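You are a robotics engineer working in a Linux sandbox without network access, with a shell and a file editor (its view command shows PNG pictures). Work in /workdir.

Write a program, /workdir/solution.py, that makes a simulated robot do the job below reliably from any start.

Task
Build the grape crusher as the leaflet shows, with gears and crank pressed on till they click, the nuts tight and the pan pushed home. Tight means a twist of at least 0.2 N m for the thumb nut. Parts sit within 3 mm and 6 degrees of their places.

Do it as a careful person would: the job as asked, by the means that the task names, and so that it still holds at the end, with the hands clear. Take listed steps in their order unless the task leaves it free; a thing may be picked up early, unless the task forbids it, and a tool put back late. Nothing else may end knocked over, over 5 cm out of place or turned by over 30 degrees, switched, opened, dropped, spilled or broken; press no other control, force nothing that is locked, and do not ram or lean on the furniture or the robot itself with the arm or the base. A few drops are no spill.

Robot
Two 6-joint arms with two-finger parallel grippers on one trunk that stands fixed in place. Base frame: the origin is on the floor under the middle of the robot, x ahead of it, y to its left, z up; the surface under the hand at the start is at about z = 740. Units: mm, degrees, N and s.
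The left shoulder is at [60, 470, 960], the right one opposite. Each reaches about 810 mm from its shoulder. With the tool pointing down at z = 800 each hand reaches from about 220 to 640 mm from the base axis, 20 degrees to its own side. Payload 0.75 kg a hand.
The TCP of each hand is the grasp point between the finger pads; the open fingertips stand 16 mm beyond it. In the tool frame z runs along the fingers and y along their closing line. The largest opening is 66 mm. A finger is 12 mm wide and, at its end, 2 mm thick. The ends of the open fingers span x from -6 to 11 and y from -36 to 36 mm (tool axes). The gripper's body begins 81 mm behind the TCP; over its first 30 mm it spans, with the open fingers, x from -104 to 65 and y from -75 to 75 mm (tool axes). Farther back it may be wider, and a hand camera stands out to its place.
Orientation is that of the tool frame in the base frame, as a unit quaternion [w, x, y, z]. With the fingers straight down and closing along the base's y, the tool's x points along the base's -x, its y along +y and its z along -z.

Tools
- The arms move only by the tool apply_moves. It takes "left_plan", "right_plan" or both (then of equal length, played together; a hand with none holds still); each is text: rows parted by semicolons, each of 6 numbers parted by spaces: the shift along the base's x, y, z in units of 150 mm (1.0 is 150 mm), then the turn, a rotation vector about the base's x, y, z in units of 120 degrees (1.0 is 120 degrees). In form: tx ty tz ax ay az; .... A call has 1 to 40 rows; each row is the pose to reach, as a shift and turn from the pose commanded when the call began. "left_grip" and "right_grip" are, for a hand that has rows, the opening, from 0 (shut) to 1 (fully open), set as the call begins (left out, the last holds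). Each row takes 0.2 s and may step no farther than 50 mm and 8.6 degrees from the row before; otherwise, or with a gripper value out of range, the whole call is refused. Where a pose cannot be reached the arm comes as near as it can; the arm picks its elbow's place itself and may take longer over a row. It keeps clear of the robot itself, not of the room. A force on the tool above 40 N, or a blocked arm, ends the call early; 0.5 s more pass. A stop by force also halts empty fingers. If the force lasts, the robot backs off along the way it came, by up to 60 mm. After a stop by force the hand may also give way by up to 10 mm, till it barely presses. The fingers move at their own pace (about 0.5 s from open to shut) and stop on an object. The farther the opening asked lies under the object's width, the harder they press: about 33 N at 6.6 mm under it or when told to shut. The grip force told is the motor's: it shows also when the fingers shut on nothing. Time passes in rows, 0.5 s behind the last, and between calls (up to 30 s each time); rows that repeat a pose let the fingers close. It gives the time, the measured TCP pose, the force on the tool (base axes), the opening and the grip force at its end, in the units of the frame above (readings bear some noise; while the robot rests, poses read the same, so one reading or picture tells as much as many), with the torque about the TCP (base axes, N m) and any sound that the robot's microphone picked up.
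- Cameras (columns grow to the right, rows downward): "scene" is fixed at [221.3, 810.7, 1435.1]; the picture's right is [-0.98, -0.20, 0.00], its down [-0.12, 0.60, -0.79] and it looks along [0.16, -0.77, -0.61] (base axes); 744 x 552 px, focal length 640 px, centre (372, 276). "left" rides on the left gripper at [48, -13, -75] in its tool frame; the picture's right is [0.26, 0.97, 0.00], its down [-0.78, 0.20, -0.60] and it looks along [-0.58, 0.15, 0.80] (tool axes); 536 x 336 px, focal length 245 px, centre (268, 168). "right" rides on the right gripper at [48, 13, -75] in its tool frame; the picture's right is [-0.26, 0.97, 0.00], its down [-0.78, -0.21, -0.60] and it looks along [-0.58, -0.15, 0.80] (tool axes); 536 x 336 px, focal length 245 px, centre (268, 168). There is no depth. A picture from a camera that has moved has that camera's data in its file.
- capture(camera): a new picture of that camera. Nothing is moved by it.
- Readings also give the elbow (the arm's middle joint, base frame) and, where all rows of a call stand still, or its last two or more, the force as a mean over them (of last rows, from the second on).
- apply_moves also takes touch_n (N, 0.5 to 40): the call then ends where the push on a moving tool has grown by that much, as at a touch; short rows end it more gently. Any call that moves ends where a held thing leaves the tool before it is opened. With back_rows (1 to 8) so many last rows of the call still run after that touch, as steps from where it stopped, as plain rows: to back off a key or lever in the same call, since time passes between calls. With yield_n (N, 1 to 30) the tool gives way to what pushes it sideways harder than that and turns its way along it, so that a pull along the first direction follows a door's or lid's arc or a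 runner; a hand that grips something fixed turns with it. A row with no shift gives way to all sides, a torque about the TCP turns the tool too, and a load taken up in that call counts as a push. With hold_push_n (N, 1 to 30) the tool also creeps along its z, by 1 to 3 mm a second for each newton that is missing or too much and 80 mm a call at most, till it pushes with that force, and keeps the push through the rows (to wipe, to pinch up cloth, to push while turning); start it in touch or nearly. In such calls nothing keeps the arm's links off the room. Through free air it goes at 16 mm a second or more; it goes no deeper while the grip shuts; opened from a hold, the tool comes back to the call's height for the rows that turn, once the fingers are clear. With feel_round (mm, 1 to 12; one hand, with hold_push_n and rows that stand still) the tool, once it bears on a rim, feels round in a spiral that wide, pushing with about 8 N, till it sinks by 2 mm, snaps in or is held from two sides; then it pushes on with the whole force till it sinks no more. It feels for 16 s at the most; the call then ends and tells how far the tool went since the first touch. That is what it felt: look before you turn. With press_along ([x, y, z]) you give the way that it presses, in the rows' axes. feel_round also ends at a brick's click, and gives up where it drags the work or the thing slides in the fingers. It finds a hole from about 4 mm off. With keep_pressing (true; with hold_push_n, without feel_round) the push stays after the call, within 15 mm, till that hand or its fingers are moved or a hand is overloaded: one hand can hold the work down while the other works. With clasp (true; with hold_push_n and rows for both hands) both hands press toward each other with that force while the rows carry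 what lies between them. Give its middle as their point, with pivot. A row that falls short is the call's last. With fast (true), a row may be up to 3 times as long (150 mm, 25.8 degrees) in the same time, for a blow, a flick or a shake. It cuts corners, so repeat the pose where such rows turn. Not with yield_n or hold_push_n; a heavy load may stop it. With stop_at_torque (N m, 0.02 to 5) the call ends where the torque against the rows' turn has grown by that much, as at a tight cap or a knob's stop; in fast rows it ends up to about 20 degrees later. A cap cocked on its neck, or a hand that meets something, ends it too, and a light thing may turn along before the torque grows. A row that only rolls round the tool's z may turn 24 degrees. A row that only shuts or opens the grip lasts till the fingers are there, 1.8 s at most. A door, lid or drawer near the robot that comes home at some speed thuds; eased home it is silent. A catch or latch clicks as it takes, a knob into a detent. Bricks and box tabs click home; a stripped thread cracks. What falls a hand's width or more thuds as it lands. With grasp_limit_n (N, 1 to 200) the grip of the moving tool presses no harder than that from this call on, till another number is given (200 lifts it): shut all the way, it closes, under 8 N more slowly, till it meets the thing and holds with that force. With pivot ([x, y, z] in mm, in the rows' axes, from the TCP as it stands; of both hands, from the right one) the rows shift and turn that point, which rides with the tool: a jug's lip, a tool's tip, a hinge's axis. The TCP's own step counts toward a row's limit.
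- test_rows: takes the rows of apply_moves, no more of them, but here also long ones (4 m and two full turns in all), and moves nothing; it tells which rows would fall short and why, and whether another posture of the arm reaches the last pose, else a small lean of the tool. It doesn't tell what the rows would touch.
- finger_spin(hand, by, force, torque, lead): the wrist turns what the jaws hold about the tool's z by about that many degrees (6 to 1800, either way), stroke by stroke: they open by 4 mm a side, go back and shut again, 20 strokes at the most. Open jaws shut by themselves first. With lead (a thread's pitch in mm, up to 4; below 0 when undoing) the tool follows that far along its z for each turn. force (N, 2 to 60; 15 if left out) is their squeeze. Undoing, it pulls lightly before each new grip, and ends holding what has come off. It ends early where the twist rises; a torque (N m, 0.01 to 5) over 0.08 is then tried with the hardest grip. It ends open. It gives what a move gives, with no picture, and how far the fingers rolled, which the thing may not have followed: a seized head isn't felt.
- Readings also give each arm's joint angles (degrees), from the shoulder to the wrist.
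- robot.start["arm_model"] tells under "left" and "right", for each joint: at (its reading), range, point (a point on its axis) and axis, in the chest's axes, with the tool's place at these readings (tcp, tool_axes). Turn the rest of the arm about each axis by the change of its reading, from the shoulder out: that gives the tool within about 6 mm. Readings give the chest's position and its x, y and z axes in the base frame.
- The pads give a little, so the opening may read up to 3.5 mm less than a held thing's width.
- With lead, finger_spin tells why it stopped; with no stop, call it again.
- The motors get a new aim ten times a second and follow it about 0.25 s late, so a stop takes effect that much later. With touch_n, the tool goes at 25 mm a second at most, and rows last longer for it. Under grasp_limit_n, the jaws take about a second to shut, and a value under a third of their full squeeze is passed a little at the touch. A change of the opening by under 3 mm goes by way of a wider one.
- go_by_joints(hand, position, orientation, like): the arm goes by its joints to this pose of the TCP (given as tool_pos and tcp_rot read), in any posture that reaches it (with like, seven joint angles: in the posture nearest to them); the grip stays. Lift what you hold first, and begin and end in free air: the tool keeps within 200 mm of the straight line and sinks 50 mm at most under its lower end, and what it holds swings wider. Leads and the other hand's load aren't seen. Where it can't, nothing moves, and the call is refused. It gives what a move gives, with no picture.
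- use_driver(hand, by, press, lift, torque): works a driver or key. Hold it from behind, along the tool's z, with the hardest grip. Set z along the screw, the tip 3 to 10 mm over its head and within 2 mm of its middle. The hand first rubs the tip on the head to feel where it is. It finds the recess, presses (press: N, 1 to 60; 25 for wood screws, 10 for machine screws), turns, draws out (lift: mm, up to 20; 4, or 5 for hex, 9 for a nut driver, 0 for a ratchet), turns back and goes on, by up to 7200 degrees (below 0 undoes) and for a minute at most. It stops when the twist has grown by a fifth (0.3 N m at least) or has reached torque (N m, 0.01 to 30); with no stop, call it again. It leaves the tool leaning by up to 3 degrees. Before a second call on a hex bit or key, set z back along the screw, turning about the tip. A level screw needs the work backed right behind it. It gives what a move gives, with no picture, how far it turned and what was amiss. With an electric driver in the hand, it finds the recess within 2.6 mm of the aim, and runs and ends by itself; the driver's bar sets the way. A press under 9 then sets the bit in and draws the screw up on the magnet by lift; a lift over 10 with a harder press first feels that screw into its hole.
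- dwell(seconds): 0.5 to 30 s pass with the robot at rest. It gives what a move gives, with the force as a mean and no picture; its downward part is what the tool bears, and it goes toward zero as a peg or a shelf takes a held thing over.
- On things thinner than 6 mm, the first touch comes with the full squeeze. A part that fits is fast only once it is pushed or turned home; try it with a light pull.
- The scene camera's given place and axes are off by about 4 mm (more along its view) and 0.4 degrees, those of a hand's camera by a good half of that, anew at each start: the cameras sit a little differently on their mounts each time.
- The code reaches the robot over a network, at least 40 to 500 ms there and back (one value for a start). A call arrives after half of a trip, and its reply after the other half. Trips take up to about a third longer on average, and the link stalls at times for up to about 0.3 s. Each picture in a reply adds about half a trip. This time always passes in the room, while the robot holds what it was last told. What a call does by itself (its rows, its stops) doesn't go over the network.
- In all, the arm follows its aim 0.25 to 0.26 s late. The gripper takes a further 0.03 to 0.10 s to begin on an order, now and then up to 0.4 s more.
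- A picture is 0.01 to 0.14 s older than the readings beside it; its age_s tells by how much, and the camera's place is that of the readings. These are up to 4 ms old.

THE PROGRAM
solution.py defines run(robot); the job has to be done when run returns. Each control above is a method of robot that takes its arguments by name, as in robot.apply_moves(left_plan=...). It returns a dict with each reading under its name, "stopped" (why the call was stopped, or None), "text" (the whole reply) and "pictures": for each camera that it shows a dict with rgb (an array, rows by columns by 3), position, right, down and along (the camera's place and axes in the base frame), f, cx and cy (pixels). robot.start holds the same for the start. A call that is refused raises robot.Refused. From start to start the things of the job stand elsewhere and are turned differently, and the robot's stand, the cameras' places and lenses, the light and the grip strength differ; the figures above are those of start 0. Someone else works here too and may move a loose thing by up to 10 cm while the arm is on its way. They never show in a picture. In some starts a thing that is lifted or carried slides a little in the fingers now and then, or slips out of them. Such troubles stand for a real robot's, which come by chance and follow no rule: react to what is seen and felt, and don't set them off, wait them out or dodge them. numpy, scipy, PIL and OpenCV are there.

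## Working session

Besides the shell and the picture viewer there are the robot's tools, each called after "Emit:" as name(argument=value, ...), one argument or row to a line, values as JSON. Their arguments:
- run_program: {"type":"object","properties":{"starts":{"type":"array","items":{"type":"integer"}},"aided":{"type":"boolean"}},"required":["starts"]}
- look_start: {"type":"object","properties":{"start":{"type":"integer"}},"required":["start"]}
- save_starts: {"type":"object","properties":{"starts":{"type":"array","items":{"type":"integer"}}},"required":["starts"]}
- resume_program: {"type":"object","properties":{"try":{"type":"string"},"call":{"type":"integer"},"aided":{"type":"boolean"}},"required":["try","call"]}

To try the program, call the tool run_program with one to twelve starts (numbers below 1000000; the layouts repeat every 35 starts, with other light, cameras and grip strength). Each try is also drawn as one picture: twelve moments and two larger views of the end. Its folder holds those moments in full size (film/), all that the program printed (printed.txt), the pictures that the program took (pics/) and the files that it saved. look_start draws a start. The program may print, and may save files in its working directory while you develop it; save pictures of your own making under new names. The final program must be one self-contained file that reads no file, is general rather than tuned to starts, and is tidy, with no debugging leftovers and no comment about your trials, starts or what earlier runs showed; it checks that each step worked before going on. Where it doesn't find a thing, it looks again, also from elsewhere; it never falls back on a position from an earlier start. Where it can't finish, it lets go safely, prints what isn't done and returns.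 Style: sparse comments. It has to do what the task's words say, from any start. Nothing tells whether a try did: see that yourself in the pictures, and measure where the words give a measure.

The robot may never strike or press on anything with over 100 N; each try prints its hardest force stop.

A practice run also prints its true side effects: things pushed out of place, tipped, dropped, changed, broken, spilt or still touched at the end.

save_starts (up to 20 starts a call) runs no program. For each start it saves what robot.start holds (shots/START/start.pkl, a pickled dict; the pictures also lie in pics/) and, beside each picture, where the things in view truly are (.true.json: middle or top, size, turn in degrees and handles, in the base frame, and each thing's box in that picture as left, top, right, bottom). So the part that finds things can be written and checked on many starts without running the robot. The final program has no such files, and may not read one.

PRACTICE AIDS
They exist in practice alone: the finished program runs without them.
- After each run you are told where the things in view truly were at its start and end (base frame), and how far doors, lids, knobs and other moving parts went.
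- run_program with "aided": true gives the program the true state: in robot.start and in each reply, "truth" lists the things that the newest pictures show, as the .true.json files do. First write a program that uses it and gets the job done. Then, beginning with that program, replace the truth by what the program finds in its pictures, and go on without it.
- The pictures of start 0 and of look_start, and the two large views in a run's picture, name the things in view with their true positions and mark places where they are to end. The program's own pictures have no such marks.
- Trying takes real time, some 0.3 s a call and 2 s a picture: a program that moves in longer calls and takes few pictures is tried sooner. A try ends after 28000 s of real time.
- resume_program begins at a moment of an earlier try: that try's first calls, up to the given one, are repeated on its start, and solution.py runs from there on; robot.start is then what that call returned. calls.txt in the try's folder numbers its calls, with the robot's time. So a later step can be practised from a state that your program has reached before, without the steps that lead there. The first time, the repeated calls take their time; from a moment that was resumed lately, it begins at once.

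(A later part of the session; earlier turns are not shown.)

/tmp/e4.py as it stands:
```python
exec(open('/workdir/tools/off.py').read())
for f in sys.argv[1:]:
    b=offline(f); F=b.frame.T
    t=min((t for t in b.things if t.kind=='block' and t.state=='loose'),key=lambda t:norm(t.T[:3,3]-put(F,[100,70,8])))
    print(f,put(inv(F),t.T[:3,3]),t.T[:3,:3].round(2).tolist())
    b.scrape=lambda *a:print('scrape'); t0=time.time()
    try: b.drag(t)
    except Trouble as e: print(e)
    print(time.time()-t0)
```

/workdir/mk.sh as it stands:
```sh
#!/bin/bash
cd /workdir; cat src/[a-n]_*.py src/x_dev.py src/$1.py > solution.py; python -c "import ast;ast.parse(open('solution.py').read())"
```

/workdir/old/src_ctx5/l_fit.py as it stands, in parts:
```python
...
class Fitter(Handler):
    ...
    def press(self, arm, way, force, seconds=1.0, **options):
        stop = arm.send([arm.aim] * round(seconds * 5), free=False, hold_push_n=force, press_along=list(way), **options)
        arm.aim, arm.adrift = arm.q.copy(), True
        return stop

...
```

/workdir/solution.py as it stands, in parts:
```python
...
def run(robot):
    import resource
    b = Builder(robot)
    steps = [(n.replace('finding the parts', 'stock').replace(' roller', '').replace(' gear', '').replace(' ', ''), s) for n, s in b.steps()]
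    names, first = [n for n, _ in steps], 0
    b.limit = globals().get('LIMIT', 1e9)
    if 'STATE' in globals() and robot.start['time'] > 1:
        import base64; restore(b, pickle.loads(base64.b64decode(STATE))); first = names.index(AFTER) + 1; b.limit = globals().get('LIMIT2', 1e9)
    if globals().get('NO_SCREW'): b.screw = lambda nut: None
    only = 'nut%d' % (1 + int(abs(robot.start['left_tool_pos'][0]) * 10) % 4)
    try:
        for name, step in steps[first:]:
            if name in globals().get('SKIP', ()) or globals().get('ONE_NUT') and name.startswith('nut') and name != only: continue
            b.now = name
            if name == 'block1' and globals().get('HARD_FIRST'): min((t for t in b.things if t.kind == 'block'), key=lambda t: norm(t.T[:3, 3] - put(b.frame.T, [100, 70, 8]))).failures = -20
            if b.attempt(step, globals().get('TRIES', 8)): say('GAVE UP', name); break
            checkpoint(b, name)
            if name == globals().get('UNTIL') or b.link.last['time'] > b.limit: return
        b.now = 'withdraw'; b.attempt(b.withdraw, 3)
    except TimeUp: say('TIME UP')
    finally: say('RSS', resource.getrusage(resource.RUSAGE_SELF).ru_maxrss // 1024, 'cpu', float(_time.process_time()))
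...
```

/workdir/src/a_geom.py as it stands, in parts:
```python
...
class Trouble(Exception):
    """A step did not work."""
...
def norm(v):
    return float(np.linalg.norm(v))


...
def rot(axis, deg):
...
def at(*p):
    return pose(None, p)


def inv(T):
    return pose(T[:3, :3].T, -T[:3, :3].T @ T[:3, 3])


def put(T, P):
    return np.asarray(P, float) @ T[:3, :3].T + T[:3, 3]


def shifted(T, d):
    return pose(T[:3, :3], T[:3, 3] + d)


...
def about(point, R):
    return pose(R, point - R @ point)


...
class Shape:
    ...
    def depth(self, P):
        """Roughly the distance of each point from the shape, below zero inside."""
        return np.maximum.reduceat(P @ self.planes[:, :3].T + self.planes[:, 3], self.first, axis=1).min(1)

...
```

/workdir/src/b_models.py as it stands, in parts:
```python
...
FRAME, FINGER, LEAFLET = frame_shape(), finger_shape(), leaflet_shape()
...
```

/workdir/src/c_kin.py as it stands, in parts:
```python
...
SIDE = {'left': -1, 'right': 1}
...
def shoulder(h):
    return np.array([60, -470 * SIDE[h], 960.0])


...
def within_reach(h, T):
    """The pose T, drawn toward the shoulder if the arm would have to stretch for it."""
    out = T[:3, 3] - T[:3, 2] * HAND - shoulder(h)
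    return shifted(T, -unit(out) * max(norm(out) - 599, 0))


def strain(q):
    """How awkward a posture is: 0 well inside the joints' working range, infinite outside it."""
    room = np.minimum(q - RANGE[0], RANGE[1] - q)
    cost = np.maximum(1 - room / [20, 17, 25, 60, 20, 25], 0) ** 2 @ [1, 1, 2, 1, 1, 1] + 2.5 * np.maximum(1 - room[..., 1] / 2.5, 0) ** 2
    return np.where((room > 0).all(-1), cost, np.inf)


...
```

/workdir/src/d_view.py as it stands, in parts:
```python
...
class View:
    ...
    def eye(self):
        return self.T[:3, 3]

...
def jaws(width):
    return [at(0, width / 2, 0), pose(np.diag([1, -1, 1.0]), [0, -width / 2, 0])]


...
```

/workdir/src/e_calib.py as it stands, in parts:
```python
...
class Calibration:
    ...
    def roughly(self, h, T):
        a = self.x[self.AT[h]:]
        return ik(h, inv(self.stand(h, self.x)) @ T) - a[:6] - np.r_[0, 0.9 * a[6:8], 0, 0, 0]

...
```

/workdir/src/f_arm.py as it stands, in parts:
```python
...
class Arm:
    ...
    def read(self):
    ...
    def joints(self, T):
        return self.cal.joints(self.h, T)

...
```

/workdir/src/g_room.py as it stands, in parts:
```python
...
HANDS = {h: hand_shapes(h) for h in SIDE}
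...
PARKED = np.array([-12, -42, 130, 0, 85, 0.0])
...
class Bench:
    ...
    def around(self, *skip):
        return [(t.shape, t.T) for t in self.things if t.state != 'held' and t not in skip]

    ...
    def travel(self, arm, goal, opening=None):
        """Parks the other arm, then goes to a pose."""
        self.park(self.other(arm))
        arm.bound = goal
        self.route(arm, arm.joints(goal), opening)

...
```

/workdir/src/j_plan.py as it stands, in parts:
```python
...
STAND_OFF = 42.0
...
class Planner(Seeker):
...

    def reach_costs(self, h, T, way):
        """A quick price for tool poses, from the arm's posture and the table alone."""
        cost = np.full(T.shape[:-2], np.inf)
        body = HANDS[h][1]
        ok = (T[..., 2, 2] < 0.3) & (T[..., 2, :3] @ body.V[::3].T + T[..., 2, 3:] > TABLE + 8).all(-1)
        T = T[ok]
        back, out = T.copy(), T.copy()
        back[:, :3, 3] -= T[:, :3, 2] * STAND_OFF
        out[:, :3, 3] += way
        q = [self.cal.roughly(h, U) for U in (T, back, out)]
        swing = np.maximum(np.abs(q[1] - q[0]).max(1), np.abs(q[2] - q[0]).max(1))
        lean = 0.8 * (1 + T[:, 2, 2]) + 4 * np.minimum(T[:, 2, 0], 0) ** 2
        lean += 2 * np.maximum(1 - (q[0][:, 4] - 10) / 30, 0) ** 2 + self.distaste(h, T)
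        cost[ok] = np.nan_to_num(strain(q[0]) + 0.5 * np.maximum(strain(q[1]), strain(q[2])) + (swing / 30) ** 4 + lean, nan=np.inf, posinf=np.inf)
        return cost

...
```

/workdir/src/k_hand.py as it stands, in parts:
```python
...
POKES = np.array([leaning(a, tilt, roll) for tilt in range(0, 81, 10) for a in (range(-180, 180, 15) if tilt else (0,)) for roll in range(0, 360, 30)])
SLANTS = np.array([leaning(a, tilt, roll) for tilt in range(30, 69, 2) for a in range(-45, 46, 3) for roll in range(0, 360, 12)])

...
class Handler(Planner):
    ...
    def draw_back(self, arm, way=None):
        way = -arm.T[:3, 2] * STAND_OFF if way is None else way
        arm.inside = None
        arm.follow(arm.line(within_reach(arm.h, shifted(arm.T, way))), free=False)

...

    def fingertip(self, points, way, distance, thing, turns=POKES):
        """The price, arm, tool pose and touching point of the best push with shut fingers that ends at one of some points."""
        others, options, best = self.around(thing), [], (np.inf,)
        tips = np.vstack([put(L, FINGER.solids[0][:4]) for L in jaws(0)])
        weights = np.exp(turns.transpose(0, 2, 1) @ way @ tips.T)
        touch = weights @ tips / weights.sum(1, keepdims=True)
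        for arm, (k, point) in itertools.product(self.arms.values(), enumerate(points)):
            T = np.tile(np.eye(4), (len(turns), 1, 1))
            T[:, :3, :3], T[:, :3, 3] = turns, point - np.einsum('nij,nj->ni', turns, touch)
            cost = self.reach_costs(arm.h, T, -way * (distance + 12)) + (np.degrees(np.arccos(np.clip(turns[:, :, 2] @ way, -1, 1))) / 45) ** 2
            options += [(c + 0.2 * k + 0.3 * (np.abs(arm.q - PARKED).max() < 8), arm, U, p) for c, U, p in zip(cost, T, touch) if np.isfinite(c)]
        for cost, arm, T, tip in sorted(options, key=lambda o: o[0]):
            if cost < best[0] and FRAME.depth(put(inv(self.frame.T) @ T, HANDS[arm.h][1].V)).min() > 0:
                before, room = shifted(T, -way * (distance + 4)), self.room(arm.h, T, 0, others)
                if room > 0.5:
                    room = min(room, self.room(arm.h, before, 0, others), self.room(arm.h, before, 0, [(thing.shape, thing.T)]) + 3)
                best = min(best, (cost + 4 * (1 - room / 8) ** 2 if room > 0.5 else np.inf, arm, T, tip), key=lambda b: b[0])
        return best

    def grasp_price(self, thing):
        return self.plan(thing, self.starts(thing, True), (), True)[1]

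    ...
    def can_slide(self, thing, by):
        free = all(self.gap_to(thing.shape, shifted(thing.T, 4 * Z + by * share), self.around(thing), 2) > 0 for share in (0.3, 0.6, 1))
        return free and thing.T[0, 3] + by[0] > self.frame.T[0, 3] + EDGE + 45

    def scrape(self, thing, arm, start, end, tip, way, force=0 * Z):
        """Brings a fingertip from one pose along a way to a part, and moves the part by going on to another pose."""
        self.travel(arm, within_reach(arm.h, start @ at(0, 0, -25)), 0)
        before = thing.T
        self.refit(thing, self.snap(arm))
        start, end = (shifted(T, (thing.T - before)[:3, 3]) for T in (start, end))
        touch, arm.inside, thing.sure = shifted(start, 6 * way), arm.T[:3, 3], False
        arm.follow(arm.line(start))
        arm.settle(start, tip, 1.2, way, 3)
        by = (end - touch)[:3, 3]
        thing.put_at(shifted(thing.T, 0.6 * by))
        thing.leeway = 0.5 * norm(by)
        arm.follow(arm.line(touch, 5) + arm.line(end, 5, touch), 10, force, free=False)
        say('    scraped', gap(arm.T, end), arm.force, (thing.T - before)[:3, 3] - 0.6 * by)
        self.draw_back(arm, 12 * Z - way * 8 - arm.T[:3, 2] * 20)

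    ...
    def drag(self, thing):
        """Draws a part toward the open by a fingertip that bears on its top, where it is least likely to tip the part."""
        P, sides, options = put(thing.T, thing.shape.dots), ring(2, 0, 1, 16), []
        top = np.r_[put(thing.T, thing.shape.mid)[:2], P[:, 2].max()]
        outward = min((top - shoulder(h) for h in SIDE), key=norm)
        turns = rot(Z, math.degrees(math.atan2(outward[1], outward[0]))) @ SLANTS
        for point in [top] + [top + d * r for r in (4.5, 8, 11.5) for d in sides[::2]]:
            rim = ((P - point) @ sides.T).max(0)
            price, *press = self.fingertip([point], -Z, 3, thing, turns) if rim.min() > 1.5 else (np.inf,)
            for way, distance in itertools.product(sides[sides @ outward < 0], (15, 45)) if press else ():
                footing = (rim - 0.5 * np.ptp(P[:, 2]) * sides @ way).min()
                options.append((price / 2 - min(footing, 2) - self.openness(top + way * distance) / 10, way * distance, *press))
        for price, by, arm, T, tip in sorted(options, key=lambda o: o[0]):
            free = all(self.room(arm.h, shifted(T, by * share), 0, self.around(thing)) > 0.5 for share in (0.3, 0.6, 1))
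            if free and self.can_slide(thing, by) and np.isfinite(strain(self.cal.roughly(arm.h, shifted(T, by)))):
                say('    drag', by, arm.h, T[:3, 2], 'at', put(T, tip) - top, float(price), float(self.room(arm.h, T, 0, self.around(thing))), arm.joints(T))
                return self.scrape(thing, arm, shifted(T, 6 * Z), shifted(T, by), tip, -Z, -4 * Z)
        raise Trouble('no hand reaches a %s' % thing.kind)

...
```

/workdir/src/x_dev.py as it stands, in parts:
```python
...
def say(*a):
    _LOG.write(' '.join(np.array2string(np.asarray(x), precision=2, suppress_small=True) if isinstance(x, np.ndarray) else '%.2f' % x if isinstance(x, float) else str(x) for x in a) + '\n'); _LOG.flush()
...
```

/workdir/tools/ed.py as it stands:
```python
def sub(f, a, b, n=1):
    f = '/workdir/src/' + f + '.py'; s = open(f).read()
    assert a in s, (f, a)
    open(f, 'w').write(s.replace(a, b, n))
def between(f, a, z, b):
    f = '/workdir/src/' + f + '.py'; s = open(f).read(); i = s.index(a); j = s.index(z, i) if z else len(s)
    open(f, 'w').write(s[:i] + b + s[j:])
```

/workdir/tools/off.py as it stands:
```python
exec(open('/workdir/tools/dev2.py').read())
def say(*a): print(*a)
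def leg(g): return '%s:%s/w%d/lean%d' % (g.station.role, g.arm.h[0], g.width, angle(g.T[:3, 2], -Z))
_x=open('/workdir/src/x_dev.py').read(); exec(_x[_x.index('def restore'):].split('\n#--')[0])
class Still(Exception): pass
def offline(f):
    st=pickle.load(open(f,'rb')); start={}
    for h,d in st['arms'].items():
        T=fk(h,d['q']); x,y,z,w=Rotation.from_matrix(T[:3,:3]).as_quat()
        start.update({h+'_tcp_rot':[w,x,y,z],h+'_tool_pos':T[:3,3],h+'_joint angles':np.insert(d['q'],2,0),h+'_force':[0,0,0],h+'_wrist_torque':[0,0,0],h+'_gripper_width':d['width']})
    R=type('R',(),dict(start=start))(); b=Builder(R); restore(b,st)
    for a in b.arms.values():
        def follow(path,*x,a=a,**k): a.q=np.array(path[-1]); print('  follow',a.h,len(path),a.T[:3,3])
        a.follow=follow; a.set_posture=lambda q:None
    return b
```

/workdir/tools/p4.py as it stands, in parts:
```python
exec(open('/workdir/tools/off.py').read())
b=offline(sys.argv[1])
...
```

```bash
cd /workdir; python - <<'E'
exec(open('/workdir/tools/ed.py').read())
sub('j_plan',"def reach_costs(self, h, T, way):","def reach_costs(self, h, T, way, stand_off=STAND_OFF):")
sub('j_plan',"back[:, :3, 3] -= T[:, :3, 2] * STAND_OFF","back[:, :3, 3] -= T[:, :3, 2] * stand_off")
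between('k_hand',"    def fingertip(self","    def grasp_price(self",'''    def fingertip(self, points, way, distance, thing, turns=POKES, stand_off=STAND_OFF):
        """The price, arm, tool pose and touching point of the best push with shut fingers that ends at one of some points."""
        others, options, best = self.around(thing), [], (np.inf,)
        tips = np.vstack([put(L, FINGER.solids[0][:4]) for L in jaws(0)])
        weights = np.exp(turns.transpose(0, 2, 1) @ way @ tips.T)
        touch = weights @ tips / weights.sum(1, keepdims=True)
        for arm, (k, point) in itertools.product(self.arms.values(), enumerate(points)):
            T = np.tile(np.eye(4), (len(turns), 1, 1))
            T[:, :3, :3], T[:, :3, 3] = turns, point - np.einsum('nij,nj->ni', turns, touch)
            cost = self.reach_costs(arm.h, T, -way * (distance + 12), stand_off) + (np.degrees(np.arccos(np.clip(turns[:, :, 2] @ way, -1, 1))) / 45) ** 2
            finger, body = HANDS[arm.h]
            corners = np.vstack([body.V] + [put(L, finger.dots[::40]) for L in jaws(0)])
            for i in np.flatnonzero(np.isfinite(cost)):
                options.append((cost[i] + 0.2 * k + 0.3 * (np.abs(arm.q - PARKED).max() < 8), arm, T[i], touch[i], corners))
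        for cost, arm, T, tip, corners in sorted(options, key=lambda o: o[0]):
            if cost < best[0] and FRAME.depth(put(inv(self.frame.T) @ T, corners)).min() > 0.5:
                before, room = shifted(T, -way * (distance + 4)), self.room(arm.h, T, 0, others)
                if room > 0.5:
                    room = min(room, self.room(arm.h, before, 0, others), self.room(arm.h, before, 0, [(thing.shape, thing.T)]) + 3)
                best = min(best, (cost + 4 * (1 - room / 8) ** 2 if room > 0.5 else np.inf, arm, T, tip), key=lambda b: b[0])
        return best

''')
sub('k_hand',"self.travel(arm, within_reach(arm.h, start @ at(0, 0, -25)), 0)","self.travel(arm, within_reach(arm.h, shifted(start, 20 * Z) if way[2] else start @ at(0, 0, -25)), 0)")
sub('k_hand',"by = (end - touch)[:3, 3]","by = put(end, tip) - put(touch, tip)")
sub('k_hand',"self.draw_back(arm, 12 * Z - way * 8 - arm.T[:3, 2] * 20)","self.draw_back(arm, 25 * Z if way[2] else -way * 8 - arm.T[:3, 2] * 30)")
sub('k_hand',"self.fingertip([point], -Z, 3, thing, turns)","self.fingertip([point], -Z, 3, thing, turns, 0)")
between('k_hand',"        for price, by, arm, T, tip in sorted","        raise Trouble('no hand reaches",'''        for (price, by, arm, T, tip), upright in itertools.product(sorted(options, key=lambda o: o[0]), (0, 6, 12)):
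            path = [shifted(about(put(T, tip), rot(np.cross(Z, T[:3, 2]), upright * share)) @ T, by * share) for share in (0.3, 0.6, 1)]
            if self.can_slide(thing, by) and all(strain(self.cal.roughly(arm.h, U)) < 20 and self.room(arm.h, U, 0, self.around(thing)) > 0.5 for U in path):
                say('    drag', by, upright, arm.h, T[:3, 2], path[-1][:3, 2], 'at', put(T, tip) - top, float(price), float(self.room(arm.h, T, 0, self.around(thing))), arm.joints(T), arm.joints(path[-1]))
                return self.scrape(thing, arm, shifted(T, 6 * Z), path[-1], tip, -Z, -4 * Z)
''')
sub('k_hand',"for tilt in range(30, 69, 2) for a in range(-45, 46, 3) for roll in range(0, 360, 12)","for tilt in range(32, 69, 3) for a in range(-44, 45, 4) for roll in range(0, 360, 12)")
E
grep -n "^def rot" -A6 src/a_geom.py; python /tmp/e4.py runs/043_start83/ck_stock.pkl runs/043_start97/ck_stock.pkl runs/043_start167/ck_stock.pkl runs/043_start64/ck_stock.pkl runs/043_start134/ck_stock.pkl runs/043_start169/ck_stock.pkl runs/043_start134/ck_block1.pkl 
```

```text
34:def rot(axis, deg):
35-    x, y, z = axis
36-    c, s = math.cos(math.radians(deg)), math.sin(math.radians(deg))
37-    d = 1 - c
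38-    return np.array([[c + x * x * d, x * y * d - z * s, x * z * d + y * s],
39-                     [x * y * d + z * s, c + y * y * d, y * z * d - x * s],
40-                     [x * z * d - y * s, y * z * d + x * s, c + z * z * d]])
runs/043_start83/ck_stock.pkl [90.89 92.37  9.47] [[0.02, -0.99, -0.14], [1.0, 0.01, 0.06], [-0.06, -0.14, 0.99]]
    drag [-17.22  41.57   0.  ] 0 left [ 0.3  -0.67 -0.68] [ 0.3  -0.67 -0.68] at [-3.18 -3.18  0.  ] 62.587783827784605 8.0 [30.54 65.86 47.31 46.6  36.44 28.74] [27.68 57.55 64.82 58.96 32.89 12.41]
scrape
4.52074933052063
runs/043_start97/ck_stock.pkl [100.31  59.85   6.41] [[-0.47, -0.88, 0.02], [0.88, -0.47, 0.03], [-0.02, 0.03, 1.0]]
    drag [ 0. 45.  0.] 0 left [ 0.32 -0.66 -0.68] [ 0.32 -0.66 -0.68] at [11.5  0.   0. ] 67.95147655400193 0.6802201732473208 [27.05 69.28 41.34 46.77 38.42 80.4 ] [23.   63.46 53.49 54.84 37.04 68.33]
scrape
10.258234024047852
runs/043_start167/ck_stock.pkl [100.28  60.97   7.37] [[-0.48, -0.87, -0.01], [0.87, -0.48, 0.01], [-0.01, 0.0, 1.0]]
    drag [ 0. 45.  0.] 6 left [ 0.33 -0.65 -0.68] [ 0.3  -0.6  -0.73] at [11.5  0.   0. ] 65.59980069363749 1.7348093434555452 [26.89 67.78 44.06 48.07 37.58 78.83] [23.6  63.42 50.81 45.15 39.93 77.77]
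scrape
12.903493881225586
runs/043_start64/ck_stock.pkl [94.7  82.83  8.31] [[0.17, -0.98, -0.03], [0.98, 0.17, 0.01], [-0.0, -0.03, 1.0]]
no hand reaches a block
2.8086636066436768
runs/043_start134/ck_stock.pkl [95.11 82.56  7.5 ] [[0.14, -0.99, -0.03], [0.99, 0.14, 0.03], [-0.02, -0.03, 1.0]]
no hand reaches a block
3.0440917015075684
runs/043_start169/ck_stock.pkl [95.01 82.44  7.73] [[0.15, -0.99, -0.02], [0.99, 0.15, 0.03], [-0.02, -0.03, 1.0]]
no hand reaches a block
3.0817012786865234
runs/043_start134/ck_block1.pkl [89.61 86.66  8.9 ] [[0.05, -1.0, -0.03], [1.0, 0.05, 0.01], [-0.01, -0.04, 1.0]]
no hand reaches a block
3.5338449478149414
```

```bash
cd /workdir; sed -i 's/rot(np.cross(Z, T\[:3, 2\]), upright/rot(unit(np.cross(Z, T[:3, 2])), upright/' src/k_hand.py; cat > /tmp/e7.py <<'E'
exec(open('/workdir/tools/off.py').read())
b=offline('runs/043_start134/ck_block1.pkl'); F=b.frame.T; h='left'
t=min((t for t in b.things if t.kind=='block' and t.state=='loose'),key=lambda t:norm(t.T[:3,3]-put(F,[100,70,8])))
f=b.fingertip
def g(p,*a):
    r=f(p,*a); print(put(inv(F),p[0]),r[0], *((r[2][:3,2], r[1].joints(r[2])) if len(r)>1 else ())); return r
b.fingertip=g; b.scrape=lambda *a:0
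for by in ([0,15,0],[0,45,0],[-6,14,0],[6,14,0],[17,42,0]): print(by,b.can_slide(t,np.array(by,float)))
b.drag(t)
E
python /tmp/e7.py 2>&1 | tail -32
```

```text
[6, 14, 0] True
[17, 42, 0] True
[89.61 86.66 17.79] inf
[94.11 86.69 17.79] inf
[92.77 89.86 17.79] inf
[89.58 91.16 17.79] inf
[86.41 89.83 17.79] inf
[85.11 86.64 17.79] inf
[86.44 83.47 17.79] inf
[89.63 82.16 17.79] inf
[92.81 83.5  17.79] inf
[97.61 86.71 17.79] inf
[95.23 92.35 17.79] inf
[89.56 94.66 17.79] inf
[83.92 92.29 17.79] inf
[81.61 86.62 17.79] inf
[83.98 80.98 17.79] inf
[89.65 78.66 17.79] inf
[95.29 81.04 17.79] inf
[101.11  86.73  17.79] inf
[97.69 94.84 17.79] inf
[81.43 94.75 17.79] inf
[78.11 86.6  17.79] inf
[81.52 78.49 17.79] inf
[97.78 78.58 17.79] inf
Traceback (most recent call last):
  File "/tmp/e7.py", line 9, in <module>
    b.drag(t)
    ~~~~~~^^^
  File "/workdir/src/k_hand.py", line 276, in drag
    raise Trouble('no hand reaches a %s' % thing.kind)
Trouble: no hand reaches a block
```

```bash
cd /workdir; python - <<'E'
exec(open('/workdir/tools/ed.py').read())
sub('k_hand',"for a in range(-44, 45, 4) for roll","for a in range(-88, 89, 4) for roll")
sub('k_hand',"""        outward = min((top - shoulder(h) for h in SIDE), key=norm)
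        turns = rot(Z, math.degrees(math.atan2(outward[1], outward[0]))) @ SLANTS
""","")
sub('k_hand',"thing, turns, 0) if","thing, SLANTS, 0) if")
sub('k_hand',"sides[sides @ outward < 0]","sides[sides @ (shoulder(press[0].h) - top) > 0]")
E
python /tmp/e4.py runs/043_start83/ck_stock.pkl runs/043_start97/ck_stock.pkl runs/043_start167/ck_stock.pkl runs/043_start64/ck_stock.pkl runs/043_start134/ck_stock.pkl runs/043_start169/ck_stock.pkl runs/043_start134/ck_block1.pkl 
```

```text
runs/043_start83/ck_stock.pkl [90.89 92.37  9.47] [[0.02, -0.99, -0.14], [1.0, 0.01, 0.06], [-0.06, -0.14, 0.99]]
    drag [-17.22  41.57   0.  ] 0 left [ 0.32 -0.66 -0.68] [ 0.32 -0.66 -0.68] at [-3.18 -3.18  0.  ] 62.55307440715756 7.921018166824666 [30.95 65.06 48.99 46.41 34.36 30.07] [28.1  56.97 66.07 59.57 30.94 13.13]
scrape
4.9475624561309814
runs/043_start97/ck_stock.pkl [100.31  59.85   6.41] [[-0.47, -0.88, 0.02], [0.88, -0.47, 0.03], [-0.02, 0.03, 1.0]]
    drag [ 0. 45.  0.] 0 left [ 0.32 -0.66 -0.68] [ 0.32 -0.66 -0.68] at [11.5  0.   0. ] 68.28092162962153 0.6119434504924186 [26.97 69.48 40.92 46.79 38.86 80.19] [22.92 63.61 53.16 54.78 37.45 68.17]
scrape
10.670645236968994
runs/043_start167/ck_stock.pkl [100.28  60.97   7.37] [[-0.48, -0.87, -0.01], [0.87, -0.48, 0.01], [-0.01, 0.0, 1.0]]
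    drag [17.22 41.57  0.  ] 0 left [ 0.26 -0.64 -0.72] [ 0.26 -0.64 -0.72] at [3.18 3.18 0.  ] 65.13789037047863 0.6092275473376247 [26.54 68.42 41.1  44.03 43.62 91.6 ] [22.13 67.72 42.56 46.24 45.9  86.47]
scrape
13.12110185623169
runs/043_start64/ck_stock.pkl [94.7  82.83  8.31] [[0.17, -0.98, -0.03], [0.98, 0.17, 0.01], [-0.0, -0.03, 1.0]]
    drag [17.22 41.57  0.  ] 6 left [ 0.51 -0.75 -0.42] [ 0.48 -0.71 -0.52] at [-11.5   0.    0. ] 71.86619284408896 1.9079528094829357 [ 36.12  68.85  52.84 105.25  19.89 -92.46] [ 32.03  66.4   53.78  80.99  21.8  -71.01]
scrape
4.697991609573364
runs/043_start134/ck_stock.pkl [95.11 82.56  7.5 ] [[0.14, -0.99, -0.03], [0.99, 0.14, 0.03], [-0.02, -0.03, 1.0]]
    drag [17.22 41.57  0.  ] 6 left [ 0.51 -0.75 -0.42] [ 0.48 -0.71 -0.52] at [-11.5   0.    0. ] 72.6109205547899 1.26575141763702 [ 36.18  69.14  52.07 103.94  19.48 -91.07] [ 32.1   66.63  53.15  79.74  21.63 -69.67]
scrape
4.605553388595581
runs/043_start169/ck_stock.pkl [95.01 82.44  7.73] [[0.15, -0.99, -0.02], [0.99, 0.15, 0.03], [-0.02, -0.03, 1.0]]
    drag [17.22 41.57  0.  ] 6 left [ 0.51 -0.75 -0.42] [ 0.48 -0.71 -0.52] at [-11.5  -0.    0. ] 72.10363967375255 1.6160569361495476 [ 36.1   69.04  52.47 105.18  20.04 -92.42] [ 32.01  66.56  53.47  80.9   21.92 -70.95]
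scrape
4.816444158554077
runs/043_start134/ck_block1.pkl [89.61 86.66  8.9 ] [[0.05, -1.0, -0.03], [1.0, 0.05, 0.01], [-0.01, -0.04, 1.0]]
    drag [17.22 41.57  0.  ] 0 left [ 0.43 -0.64 -0.64] [ 0.43 -0.64 -0.64] at [-11.5   0.    0. ] 70.06413316681763 1.5969757061068464 [37.31 68.28 45.11 38.28 24.14 45.98] [32.91 65.45 51.06 48.23 24.64 33.15]
scrape
7.120067358016968
```

```bash
cd /workdir; python - <<'E'
exec(open('/workdir/tools/ed.py').read())
sub('t8',"""            if name == 'block1' and globals().get('HARD_FIRST'): min((t for t in b.things if t.kind == 'block'), key=lambda t: norm(t.T[:3, 3] - put(b.frame.T, [100, 70, 8]))).failures = -20
""","""            if name == 'block1' and globals().get('HARD_FIRST'): b.pick = lambda kind, goals: min((t for t in b.things if t.kind == 'block'), key=lambda t: norm(t.T[:3, 3] - put(b.frame.T, [100, 70, 8])) - 999 * (t.state == 'held' or t.anchor == 'frame'))
""")
E
./mk.sh t8; echo "NO_SCREW=True; LIMIT=600; TRIES=4; HARD_FIRST=True; SKIP=('pan',); UNTIL='block1'" >> solution.py
```

```text
(no output)
```

Emit:
run_program(
  starts=[64,134,169,204,97,167,202],
  aided=true,
)

```text
start 64: the program ran to its end; ended at 319 s after 145 calls; force stops 0; side effects: none; picture: runs/044_start64/film.png
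truly, at the start (base frame, mm): mash pan middle [345.0, 333.0, 773.0], turned -44.0 degrees; bearing block middle [307.0, -101.0, 748.0], turned 141.0 degrees; bearing block middle [623.0, -18.0, 748.0], turned 169.0 degrees; bearing block middle [303.0, 140.0, 749.0], turned -107.0 degrees; bearing block middle [418.0, 39.0, 748.0], turned 1.0 degrees; short shaft roller middle [455.0, -294.0, 776.0], turned -90.0 degrees; long shaft roller middle [445.0, -364.0, 776.0], turned -90.0 degrees; clamp bar middle [383.0, -590.0, 749.0], turned 144.0 degrees; clamp bar middle [696.0, -453.0, 750.0], turned 4.0 degrees; hopper middle [561.0, 303.0, 776.0], turned -96.0 degrees; gear middle [503.0, -430.0, 795.0], turned -90.0 degrees; gear middle [503.0, -494.0, 795.0], turned -90.0 degrees; crank middle [393.0, 133.0, 798.0], turned -96.0 degrees; thumb nut middle [561.0, -241.0, 748.0], turned 178.0 degrees; thumb nut middle [355.0, -205.0, 748.0], turned -26.0 degrees; thumb nut middle [662.0, -254.0, 748.0], turned -58.0 degrees
truly, at the end (base frame, mm): mash pan middle [345.0, 333.0, 773.0], turned -44.0 degrees; bearing block middle [307.0, -101.0, 748.0], turned 141.0 degrees; bearing block middle [578.0, -79.0, 836.0], turned 90.0 degrees; bearing block middle [303.0, 140.0, 749.0], turned -107.0 degrees; bearing block middle [418.0, 39.0, 748.0], turned 1.0 degrees; short shaft roller middle [455.0, -294.0, 776.0], turned -90.0 degrees; long shaft roller middle [445.0, -364.0, 776.0], turned -90.0 degrees; clamp bar middle [383.0, -590.0, 749.0], turned 144.0 degrees; clamp bar middle [696.0, -453.0, 750.0], turned 4.0 degrees; hopper middle [561.0, 303.0, 776.0], turned -96.0 degrees; gear middle [503.0, -430.0, 795.0], turned -90.0 degrees; gear middle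 [503.0, -494.0, 795.0], turned -90.0 degrees; crank middle [393.0, 133.0, 798.0], turned -96.0 degrees; thumb nut middle [561.0, -241.0, 748.0], turned 178.0 degrees; thumb nut middle [355.0, -205.0, 748.0], turned -26.0 degrees; thumb nut middle [581.0, -373.0, 759.0], turned -71.0 degrees

start 134: the program ran to its end; ended at 274 s after 116 calls; force stops 0; side effects: none; picture: runs/044_start134/film.png
truly, at the start (base frame, mm): mash pan middle [345.0, 333.0, 773.0], turned -44.0 degrees; bearing block middle [307.0, -101.0, 748.0], turned 141.0 degrees; bearing block middle [623.0, -18.0, 748.0], turned 169.0 degrees; bearing block middle [303.0, 140.0, 749.0], turned -107.0 degrees; bearing block middle [418.0, 39.0, 748.0], turned 1.0 degrees; short shaft roller middle [455.0, -294.0, 776.0], turned -90.0 degrees; long shaft roller middle [445.0, -364.0, 776.0], turned -90.0 degrees; clamp bar middle [383.0, -590.0, 749.0], turned 144.0 degrees; clamp bar middle [696.0, -453.0, 750.0], turned 4.0 degrees; hopper middle [561.0, 303.0, 776.0], turned -96.0 degrees; gear middle [503.0, -430.0, 795.0], turned -90.0 degrees; gear middle [503.0, -494.0, 795.0], turned -90.0 degrees; crank middle [393.0, 133.0, 798.0], turned -96.0 degrees; thumb nut middle [561.0, -241.0, 748.0], turned 178.0 degrees; thumb nut middle [355.0, -205.0, 748.0], turned -26.0 degrees; thumb nut middle [662.0, -254.0, 748.0], turned -58.0 degrees
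truly, at the end (base frame, mm): mash pan middle [345.0, 333.0, 773.0], turned -44.0 degrees; bearing block middle [307.0, -101.0, 748.0], turned 141.0 degrees; bearing block middle [578.0, -79.0, 836.0], turned 90.0 degrees; bearing block middle [303.0, 140.0, 749.0], turned -107.0 degrees; bearing block middle [418.0, 39.0, 748.0], turned 1.0 degrees; short shaft roller middle [455.0, -294.0, 776.0], turned -90.0 degrees; long shaft roller middle [445.0, -364.0, 776.0], turned -90.0 degrees; clamp bar middle [383.0, -590.0, 749.0], turned 144.0 degrees; clamp bar middle [696.0, -453.0, 750.0], turned 4.0 degrees; hopper middle [561.0, 303.0, 776.0], turned -96.0 degrees; gear middle [503.0, -430.0, 795.0], turned -90.0 degrees; gear middle [503.0, -494.0, 795.0], turned -90.0 degrees; crank middle [393.0, 133.0, 798.0], turned -96.0 degrees; thumb nut middle [355.0, -205.0, 748.0], turned -26.0 degrees; thumb nut middle [662.0, -254.0, 748.0], turned -58.0 degrees; thumb nut middle [581.0, -373.0, 759.0], turned -71.0 degrees

start 169: the program ran to its end; ended at 234 s after 99 calls; force stops 0; side effects: none; picture: runs/044_start169/film.png
truly, at the start (base frame, mm): mash pan middle [345.0, 333.0, 773.0], turned -44.0 degrees; bearing block middle [307.0, -101.0, 748.0], turned 141.0 degrees; bearing block middle [303.0, 141.0, 749.0], turned -107.0 degrees; bearing block middle [418.0, 39.0, 748.0], turned 1.0 degrees; short shaft roller middle [455.0, -294.0, 776.0], turned -90.0 degrees; long shaft roller middle [445.0, -364.0, 776.0], turned -90.0 degrees; clamp bar middle [383.0, -590.0, 749.0], turned 144.0 degrees; clamp bar middle [696.0, -453.0, 750.0], turned 4.0 degrees; hopper middle [561.0, 303.0, 776.0], turned -96.0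 degrees; gear middle [503.0, -430.0, 795.0], turned -90.0 degrees; gear middle [503.0, -494.0, 795.0], turned -90.0 degrees; crank middle [393.0, 133.0, 798.0], turned -96.0 degrees; thumb nut middle [561.0, -241.0, 748.0], turned 178.0 degrees; thumb nut middle [355.0, -205.0, 748.0], turned -26.0 degrees; thumb nut middle [662.0, -254.0, 748.0], turned -57.0 degrees; thumb nut middle [581.0, -373.0, 759.0], turned -70.0 degrees
truly, at the end (base frame, mm): mash pan middle [345.0, 333.0, 773.0], turned -44.0 degrees; bearing block middle [307.0, -101.0, 748.0], turned 141.0 degrees; bearing block middle [356.0, 29.0, 748.0], turned 91.0 degrees; bearing block middle [303.0, 141.0, 749.0], turned -107.0 degrees; bearing block middle [578.0, -79.0, 836.0], turned 90.0 degrees; short shaft roller middle [455.0, -294.0, 776.0], turned -90.0 degrees; long shaft roller middle [445.0, -364.0, 776.0], turned -90.0 degrees; clamp bar middle [383.0, -590.0, 749.0], turned 144.0 degrees; clamp bar middle [696.0, -453.0, 750.0], turned 4.0 degrees; hopper middle [561.0, 303.0, 776.0], turned -96.0 degrees; gear middle [503.0, -430.0, 795.0], turned -90.0 degrees; gear middle [503.0, -494.0, 795.0], turned -90.0 degrees; crank middle [393.0, 133.0, 798.0], turned -96.0 degrees; thumb nut middle [561.0, -241.0, 748.0], turned 178.0 degrees; thumb nut middle [355.0, -205.0, 748.0], turned -26.0 degrees; crusher frame middle [515.0, -100.0, 811.0], turned -90.0 degrees

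start 204: the program ran to its end; ended at 267 s after 119 calls; force stops 0; side effects: none; picture: runs/044_start204/film.png
truly, at the start (base frame, mm): mash pan middle [345.0, 333.0, 773.0], turned -44.0 degrees; bearing block middle [307.0, -101.0, 748.0], turned 141.0 degrees; bearing block middle [623.0, -18.0, 748.0], turned 169.0 degrees; bearing block middle [303.0, 141.0, 749.0], turned -107.0 degrees; bearing block middle [418.0, 39.0, 748.0], turned 1.0 degrees; short shaft roller middle [455.0, -294.0, 776.0], turned -90.0 degrees; long shaft roller middle [445.0, -364.0, 776.0], turned -90.0 degrees; clamp bar middle [383.0, -590.0, 749.0], turned 144.0 degrees; clamp bar middle [696.0, -453.0, 750.0], turned 4.0 degrees; hopper middle [561.0, 303.0, 776.0], turned -96.0 degrees; gear middle [503.0, -430.0, 795.0], turned -90.0 degrees; gear middle [503.0, -494.0, 795.0], turned -90.0 degrees; crank middle [393.0, 133.0, 798.0], turned -96.0 degrees; thumb nut middle [561.0, -241.0, 748.0], turned 178.0 degrees; thumb nut middle [355.0, -205.0, 748.0], turned -26.0 degrees; thumb nut middle [662.0, -254.0, 748.0], turned -57.0 degrees
truly, at the end (base frame, mm): mash pan middle [345.0, 333.0, 773.0], turned -44.0 degrees; bearing block middle [307.0, -101.0, 748.0], turned 141.0 degrees; bearing block middle [578.0, -79.0, 836.0], turned 89.0 degrees; bearing block middle [303.0, 141.0, 749.0], turned -107.0 degrees; bearing block middle [418.0, 39.0, 748.0], turned 1.0 degrees; short shaft roller middle [455.0, -294.0, 776.0], turned -90.0 degrees; long shaft roller middle [445.0, -364.0, 776.0], turned -90.0 degrees; clamp bar middle [383.0, -590.0, 749.0], turned 144.0 degrees; clamp bar middle [696.0, -453.0, 750.0], turned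 4.0 degrees; hopper middle [561.0, 303.0, 776.0], turned -96.0 degrees; gear middle [503.0, -430.0, 795.0], turned -90.0 degrees; gear middle [503.0, -494.0, 795.0], turned -90.0 degrees; crank middle [393.0, 133.0, 798.0], turned -96.0 degrees; thumb nut middle [561.0, -241.0, 748.0], turned 178.0 degrees; thumb nut middle [355.0, -205.0, 748.0], turned -26.0 degrees; thumb nut middle [662.0, -254.0, 748.0], turned -57.0 degrees

start 97: the program ran to its end; ended at 373 s after 141 calls; force stops 0; side effects: none; picture: runs/044_start97/film.png
truly, at the start (base frame, mm): mash pan middle [415.0, 462.0, 771.0], turned -27.0 degrees; bearing block middle [366.0, 244.0, 759.0], turned 7.0 degrees; bearing block middle [385.0, 307.0, 759.0], turned -179.0 degrees; bearing block middle [616.0, 176.0, 759.0], turned -118.0 degrees; short shaft roller middle [495.0, -191.0, 776.0], turned -97.0 degrees; long shaft roller middle [477.0, -260.0, 776.0], turned -97.0 degrees; clamp bar middle [605.0, -304.0, 760.0], turned -97.0 degrees; clamp bar middle [676.0, -173.0, 757.0], turned 89.0 degrees; hopper middle [591.0, 327.0, 776.0], turned -143.0 degrees; gear middle [526.0, -332.0, 795.0], turned -97.0 degrees; gear middle [518.0, -396.0, 795.0], turned -97.0 degrees; crank middle [435.0, 227.0, 798.0], turned -97.0 degrees; thumb nut middle [293.0, -449.0, 748.0], turned -165.0 degrees; thumb nut middle [503.0, -436.0, 748.0], turned 52.0 degrees; thumb nut middle [316.0, -379.0, 748.0], turned 148.0 degrees; thumb nut middle [300.0, -259.0, 748.0], turned -144.0 degrees
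truly, at the end (base frame, mm): mash pan middle [415.0, 462.0, 771.0], turned -27.0 degrees; bearing block middle [578.0, 21.0, 836.0], turned 90.0 degrees; bearing block middle [366.0, 244.0, 759.0], turned 7.0 degrees; bearing block middle [385.0, 307.0, 759.0], turned -179.0 degrees; bearing block middle [617.0, 177.0, 759.0], turned -118.0 degrees; short shaft roller middle [495.0, -191.0, 776.0], turned -97.0 degrees; long shaft roller middle [477.0, -260.0, 776.0], turned -97.0 degrees; clamp bar middle [605.0, -304.0, 760.0], turned -97.0 degrees; clamp bar middle [676.0, -173.0, 757.0], turned 89.0 degrees; hopper middle [591.0, 328.0, 776.0], turned -144.0 degrees; gear middle [526.0, -332.0, 795.0], turned -97.0 degrees; gear middle [518.0, -396.0, 795.0], turned -97.0 degrees; crank middle [435.0, 227.0, 798.0], turned -97.0 degrees; thumb nut middle [293.0, -449.0, 748.0], turned -165.0 degrees; thumb nut middle [503.0, -436.0, 748.0], turned 52.0 degrees; thumb nut middle [316.0, -379.0, 748.0], turned 148.0 degrees

start 167: the program ran to its end; ended at 253 s after 103 calls; force stops 0; side effects: none; picture: runs/044_start167/film.png
truly, at the start (base frame, mm): mash pan middle [415.0, 462.0, 771.0], turned -27.0 degrees; bearing block middle [628.0, 61.0, 748.0], turned 29.0 degrees; bearing block middle [366.0, 244.0, 759.0], turned 7.0 degrees; bearing block middle [385.0, 307.0, 759.0], turned -179.0 degrees; bearing block middle [616.0, 176.0, 759.0], turned -118.0 degrees; short shaft roller middle [495.0, -191.0, 776.0], turned -97.0 degrees; long shaft roller middle [477.0, -260.0, 776.0], turned -97.0 degrees; clamp bar middle [605.0, -304.0, 760.0], turned -97.0 degrees; clamp bar middle [676.0, -173.0, 757.0], turned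 89.0 degrees; hopper middle [591.0, 327.0, 776.0], turned -143.0 degrees; gear middle [526.0, -332.0, 795.0], turned -97.0 degrees; gear middle [518.0, -396.0, 795.0], turned -97.0 degrees; crank middle [435.0, 227.0, 798.0], turned -97.0 degrees; thumb nut middle [293.0, -449.0, 748.0], turned -165.0 degrees; thumb nut middle [503.0, -436.0, 748.0], turned 52.0 degrees; thumb nut middle [316.0, -379.0, 748.0], turned 148.0 degrees
truly, at the end (base frame, mm): mash pan middle [415.0, 462.0, 771.0], turned -27.0 degrees; bearing block middle [578.0, 21.0, 836.0], turned 90.0 degrees; bearing block middle [366.0, 244.0, 759.0], turned 7.0 degrees; bearing block middle [385.0, 307.0, 759.0], turned -179.0 degrees; bearing block middle [616.0, 176.0, 759.0], turned -118.0 degrees; short shaft roller middle [495.0, -191.0, 776.0], turned -97.0 degrees; long shaft roller middle [477.0, -260.0, 776.0], turned -97.0 degrees; clamp bar middle [605.0, -304.0, 760.0], turned -97.0 degrees; clamp bar middle [676.0, -173.0, 757.0], turned 89.0 degrees; hopper middle [591.0, 327.0, 776.0], turned -143.0 degrees; gear middle [526.0, -332.0, 795.0], turned -97.0 degrees; gear middle [518.0, -396.0, 795.0], turned -97.0 degrees; crank middle [435.0, 227.0, 798.0], turned -97.0 degrees; thumb nut middle [293.0, -449.0, 748.0], turned -165.0 degrees; thumb nut middle [503.0, -436.0, 748.0], turned 52.0 degrees; thumb nut middle [316.0, -379.0, 748.0], turned 148.0 degrees

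start 202: the program ran to its end; ended at 403 s after 191 calls; force stops 0; side effects: none; picture: runs/044_start202/film.png
truly, at the start (base frame, mm): mash pan middle [415.0, 462.0, 771.0], turned -27.0 degrees; bearing block middle [628.0, 61.0, 748.0], turned 29.0 degrees; bearing block middle [366.0, 244.0, 759.0], turned 7.0 degrees; bearing block middle [385.0, 307.0, 759.0], turned -179.0 degrees; bearing block middle [616.0, 176.0, 759.0], turned -118.0 degrees; short shaft roller middle [495.0, -191.0, 776.0], turned -97.0 degrees; long shaft roller middle [477.0, -260.0, 776.0], turned -97.0 degrees; clamp bar middle [605.0, -304.0, 760.0], turned -97.0 degrees; clamp bar middle [676.0, -173.0, 757.0], turned 89.0 degrees; hopper middle [591.0, 327.0, 776.0], turned -143.0 degrees; gear middle [526.0, -332.0, 795.0], turned -97.0 degrees; gear middle [518.0, -396.0, 795.0], turned -97.0 degrees; crank middle [435.0, 227.0, 798.0], turned -97.0 degrees; thumb nut middle [293.0, -449.0, 748.0], turned -165.0 degrees; thumb nut middle [503.0, -436.0, 748.0], turned 52.0 degrees; thumb nut middle [316.0, -379.0, 748.0], turned 148.0 degrees
truly, at the end (base frame, mm): mash pan middle [415.0, 462.0, 771.0], turned -27.0 degrees; bearing block middle [578.0, 21.0, 836.0], turned 90.0 degrees; bearing block middle [366.0, 244.0, 759.0], turned 7.0 degrees; bearing block middle [385.0, 307.0, 759.0], turned -179.0 degrees; bearing block middle [616.0, 177.0, 759.0], turned -118.0 degrees; short shaft roller middle [495.0, -191.0, 776.0], turned -97.0 degrees; long shaft roller middle [477.0, -260.0, 776.0], turned -97.0 degrees; clamp bar middle [605.0, -304.0, 760.0], turned -97.0 degrees; clamp bar middle [676.0, -173.0, 757.0], turned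 89.0 degrees; hopper middle [591.0, 328.0, 776.0], turned -144.0 degrees; gear middle [526.0, -332.0, 795.0], turned -97.0 degrees; gear middle [518.0, -396.0, 795.0], turned -97.0 degrees; crank middle [435.0, 227.0, 798.0], turned -97.0 degrees; thumb nut middle [293.0, -449.0, 748.0], turned -165.0 degrees; thumb nut middle [503.0, -436.0, 748.0], turned 52.0 degrees; thumb nut middle [316.0, -379.0, 748.0], turned 148.0 degrees
```

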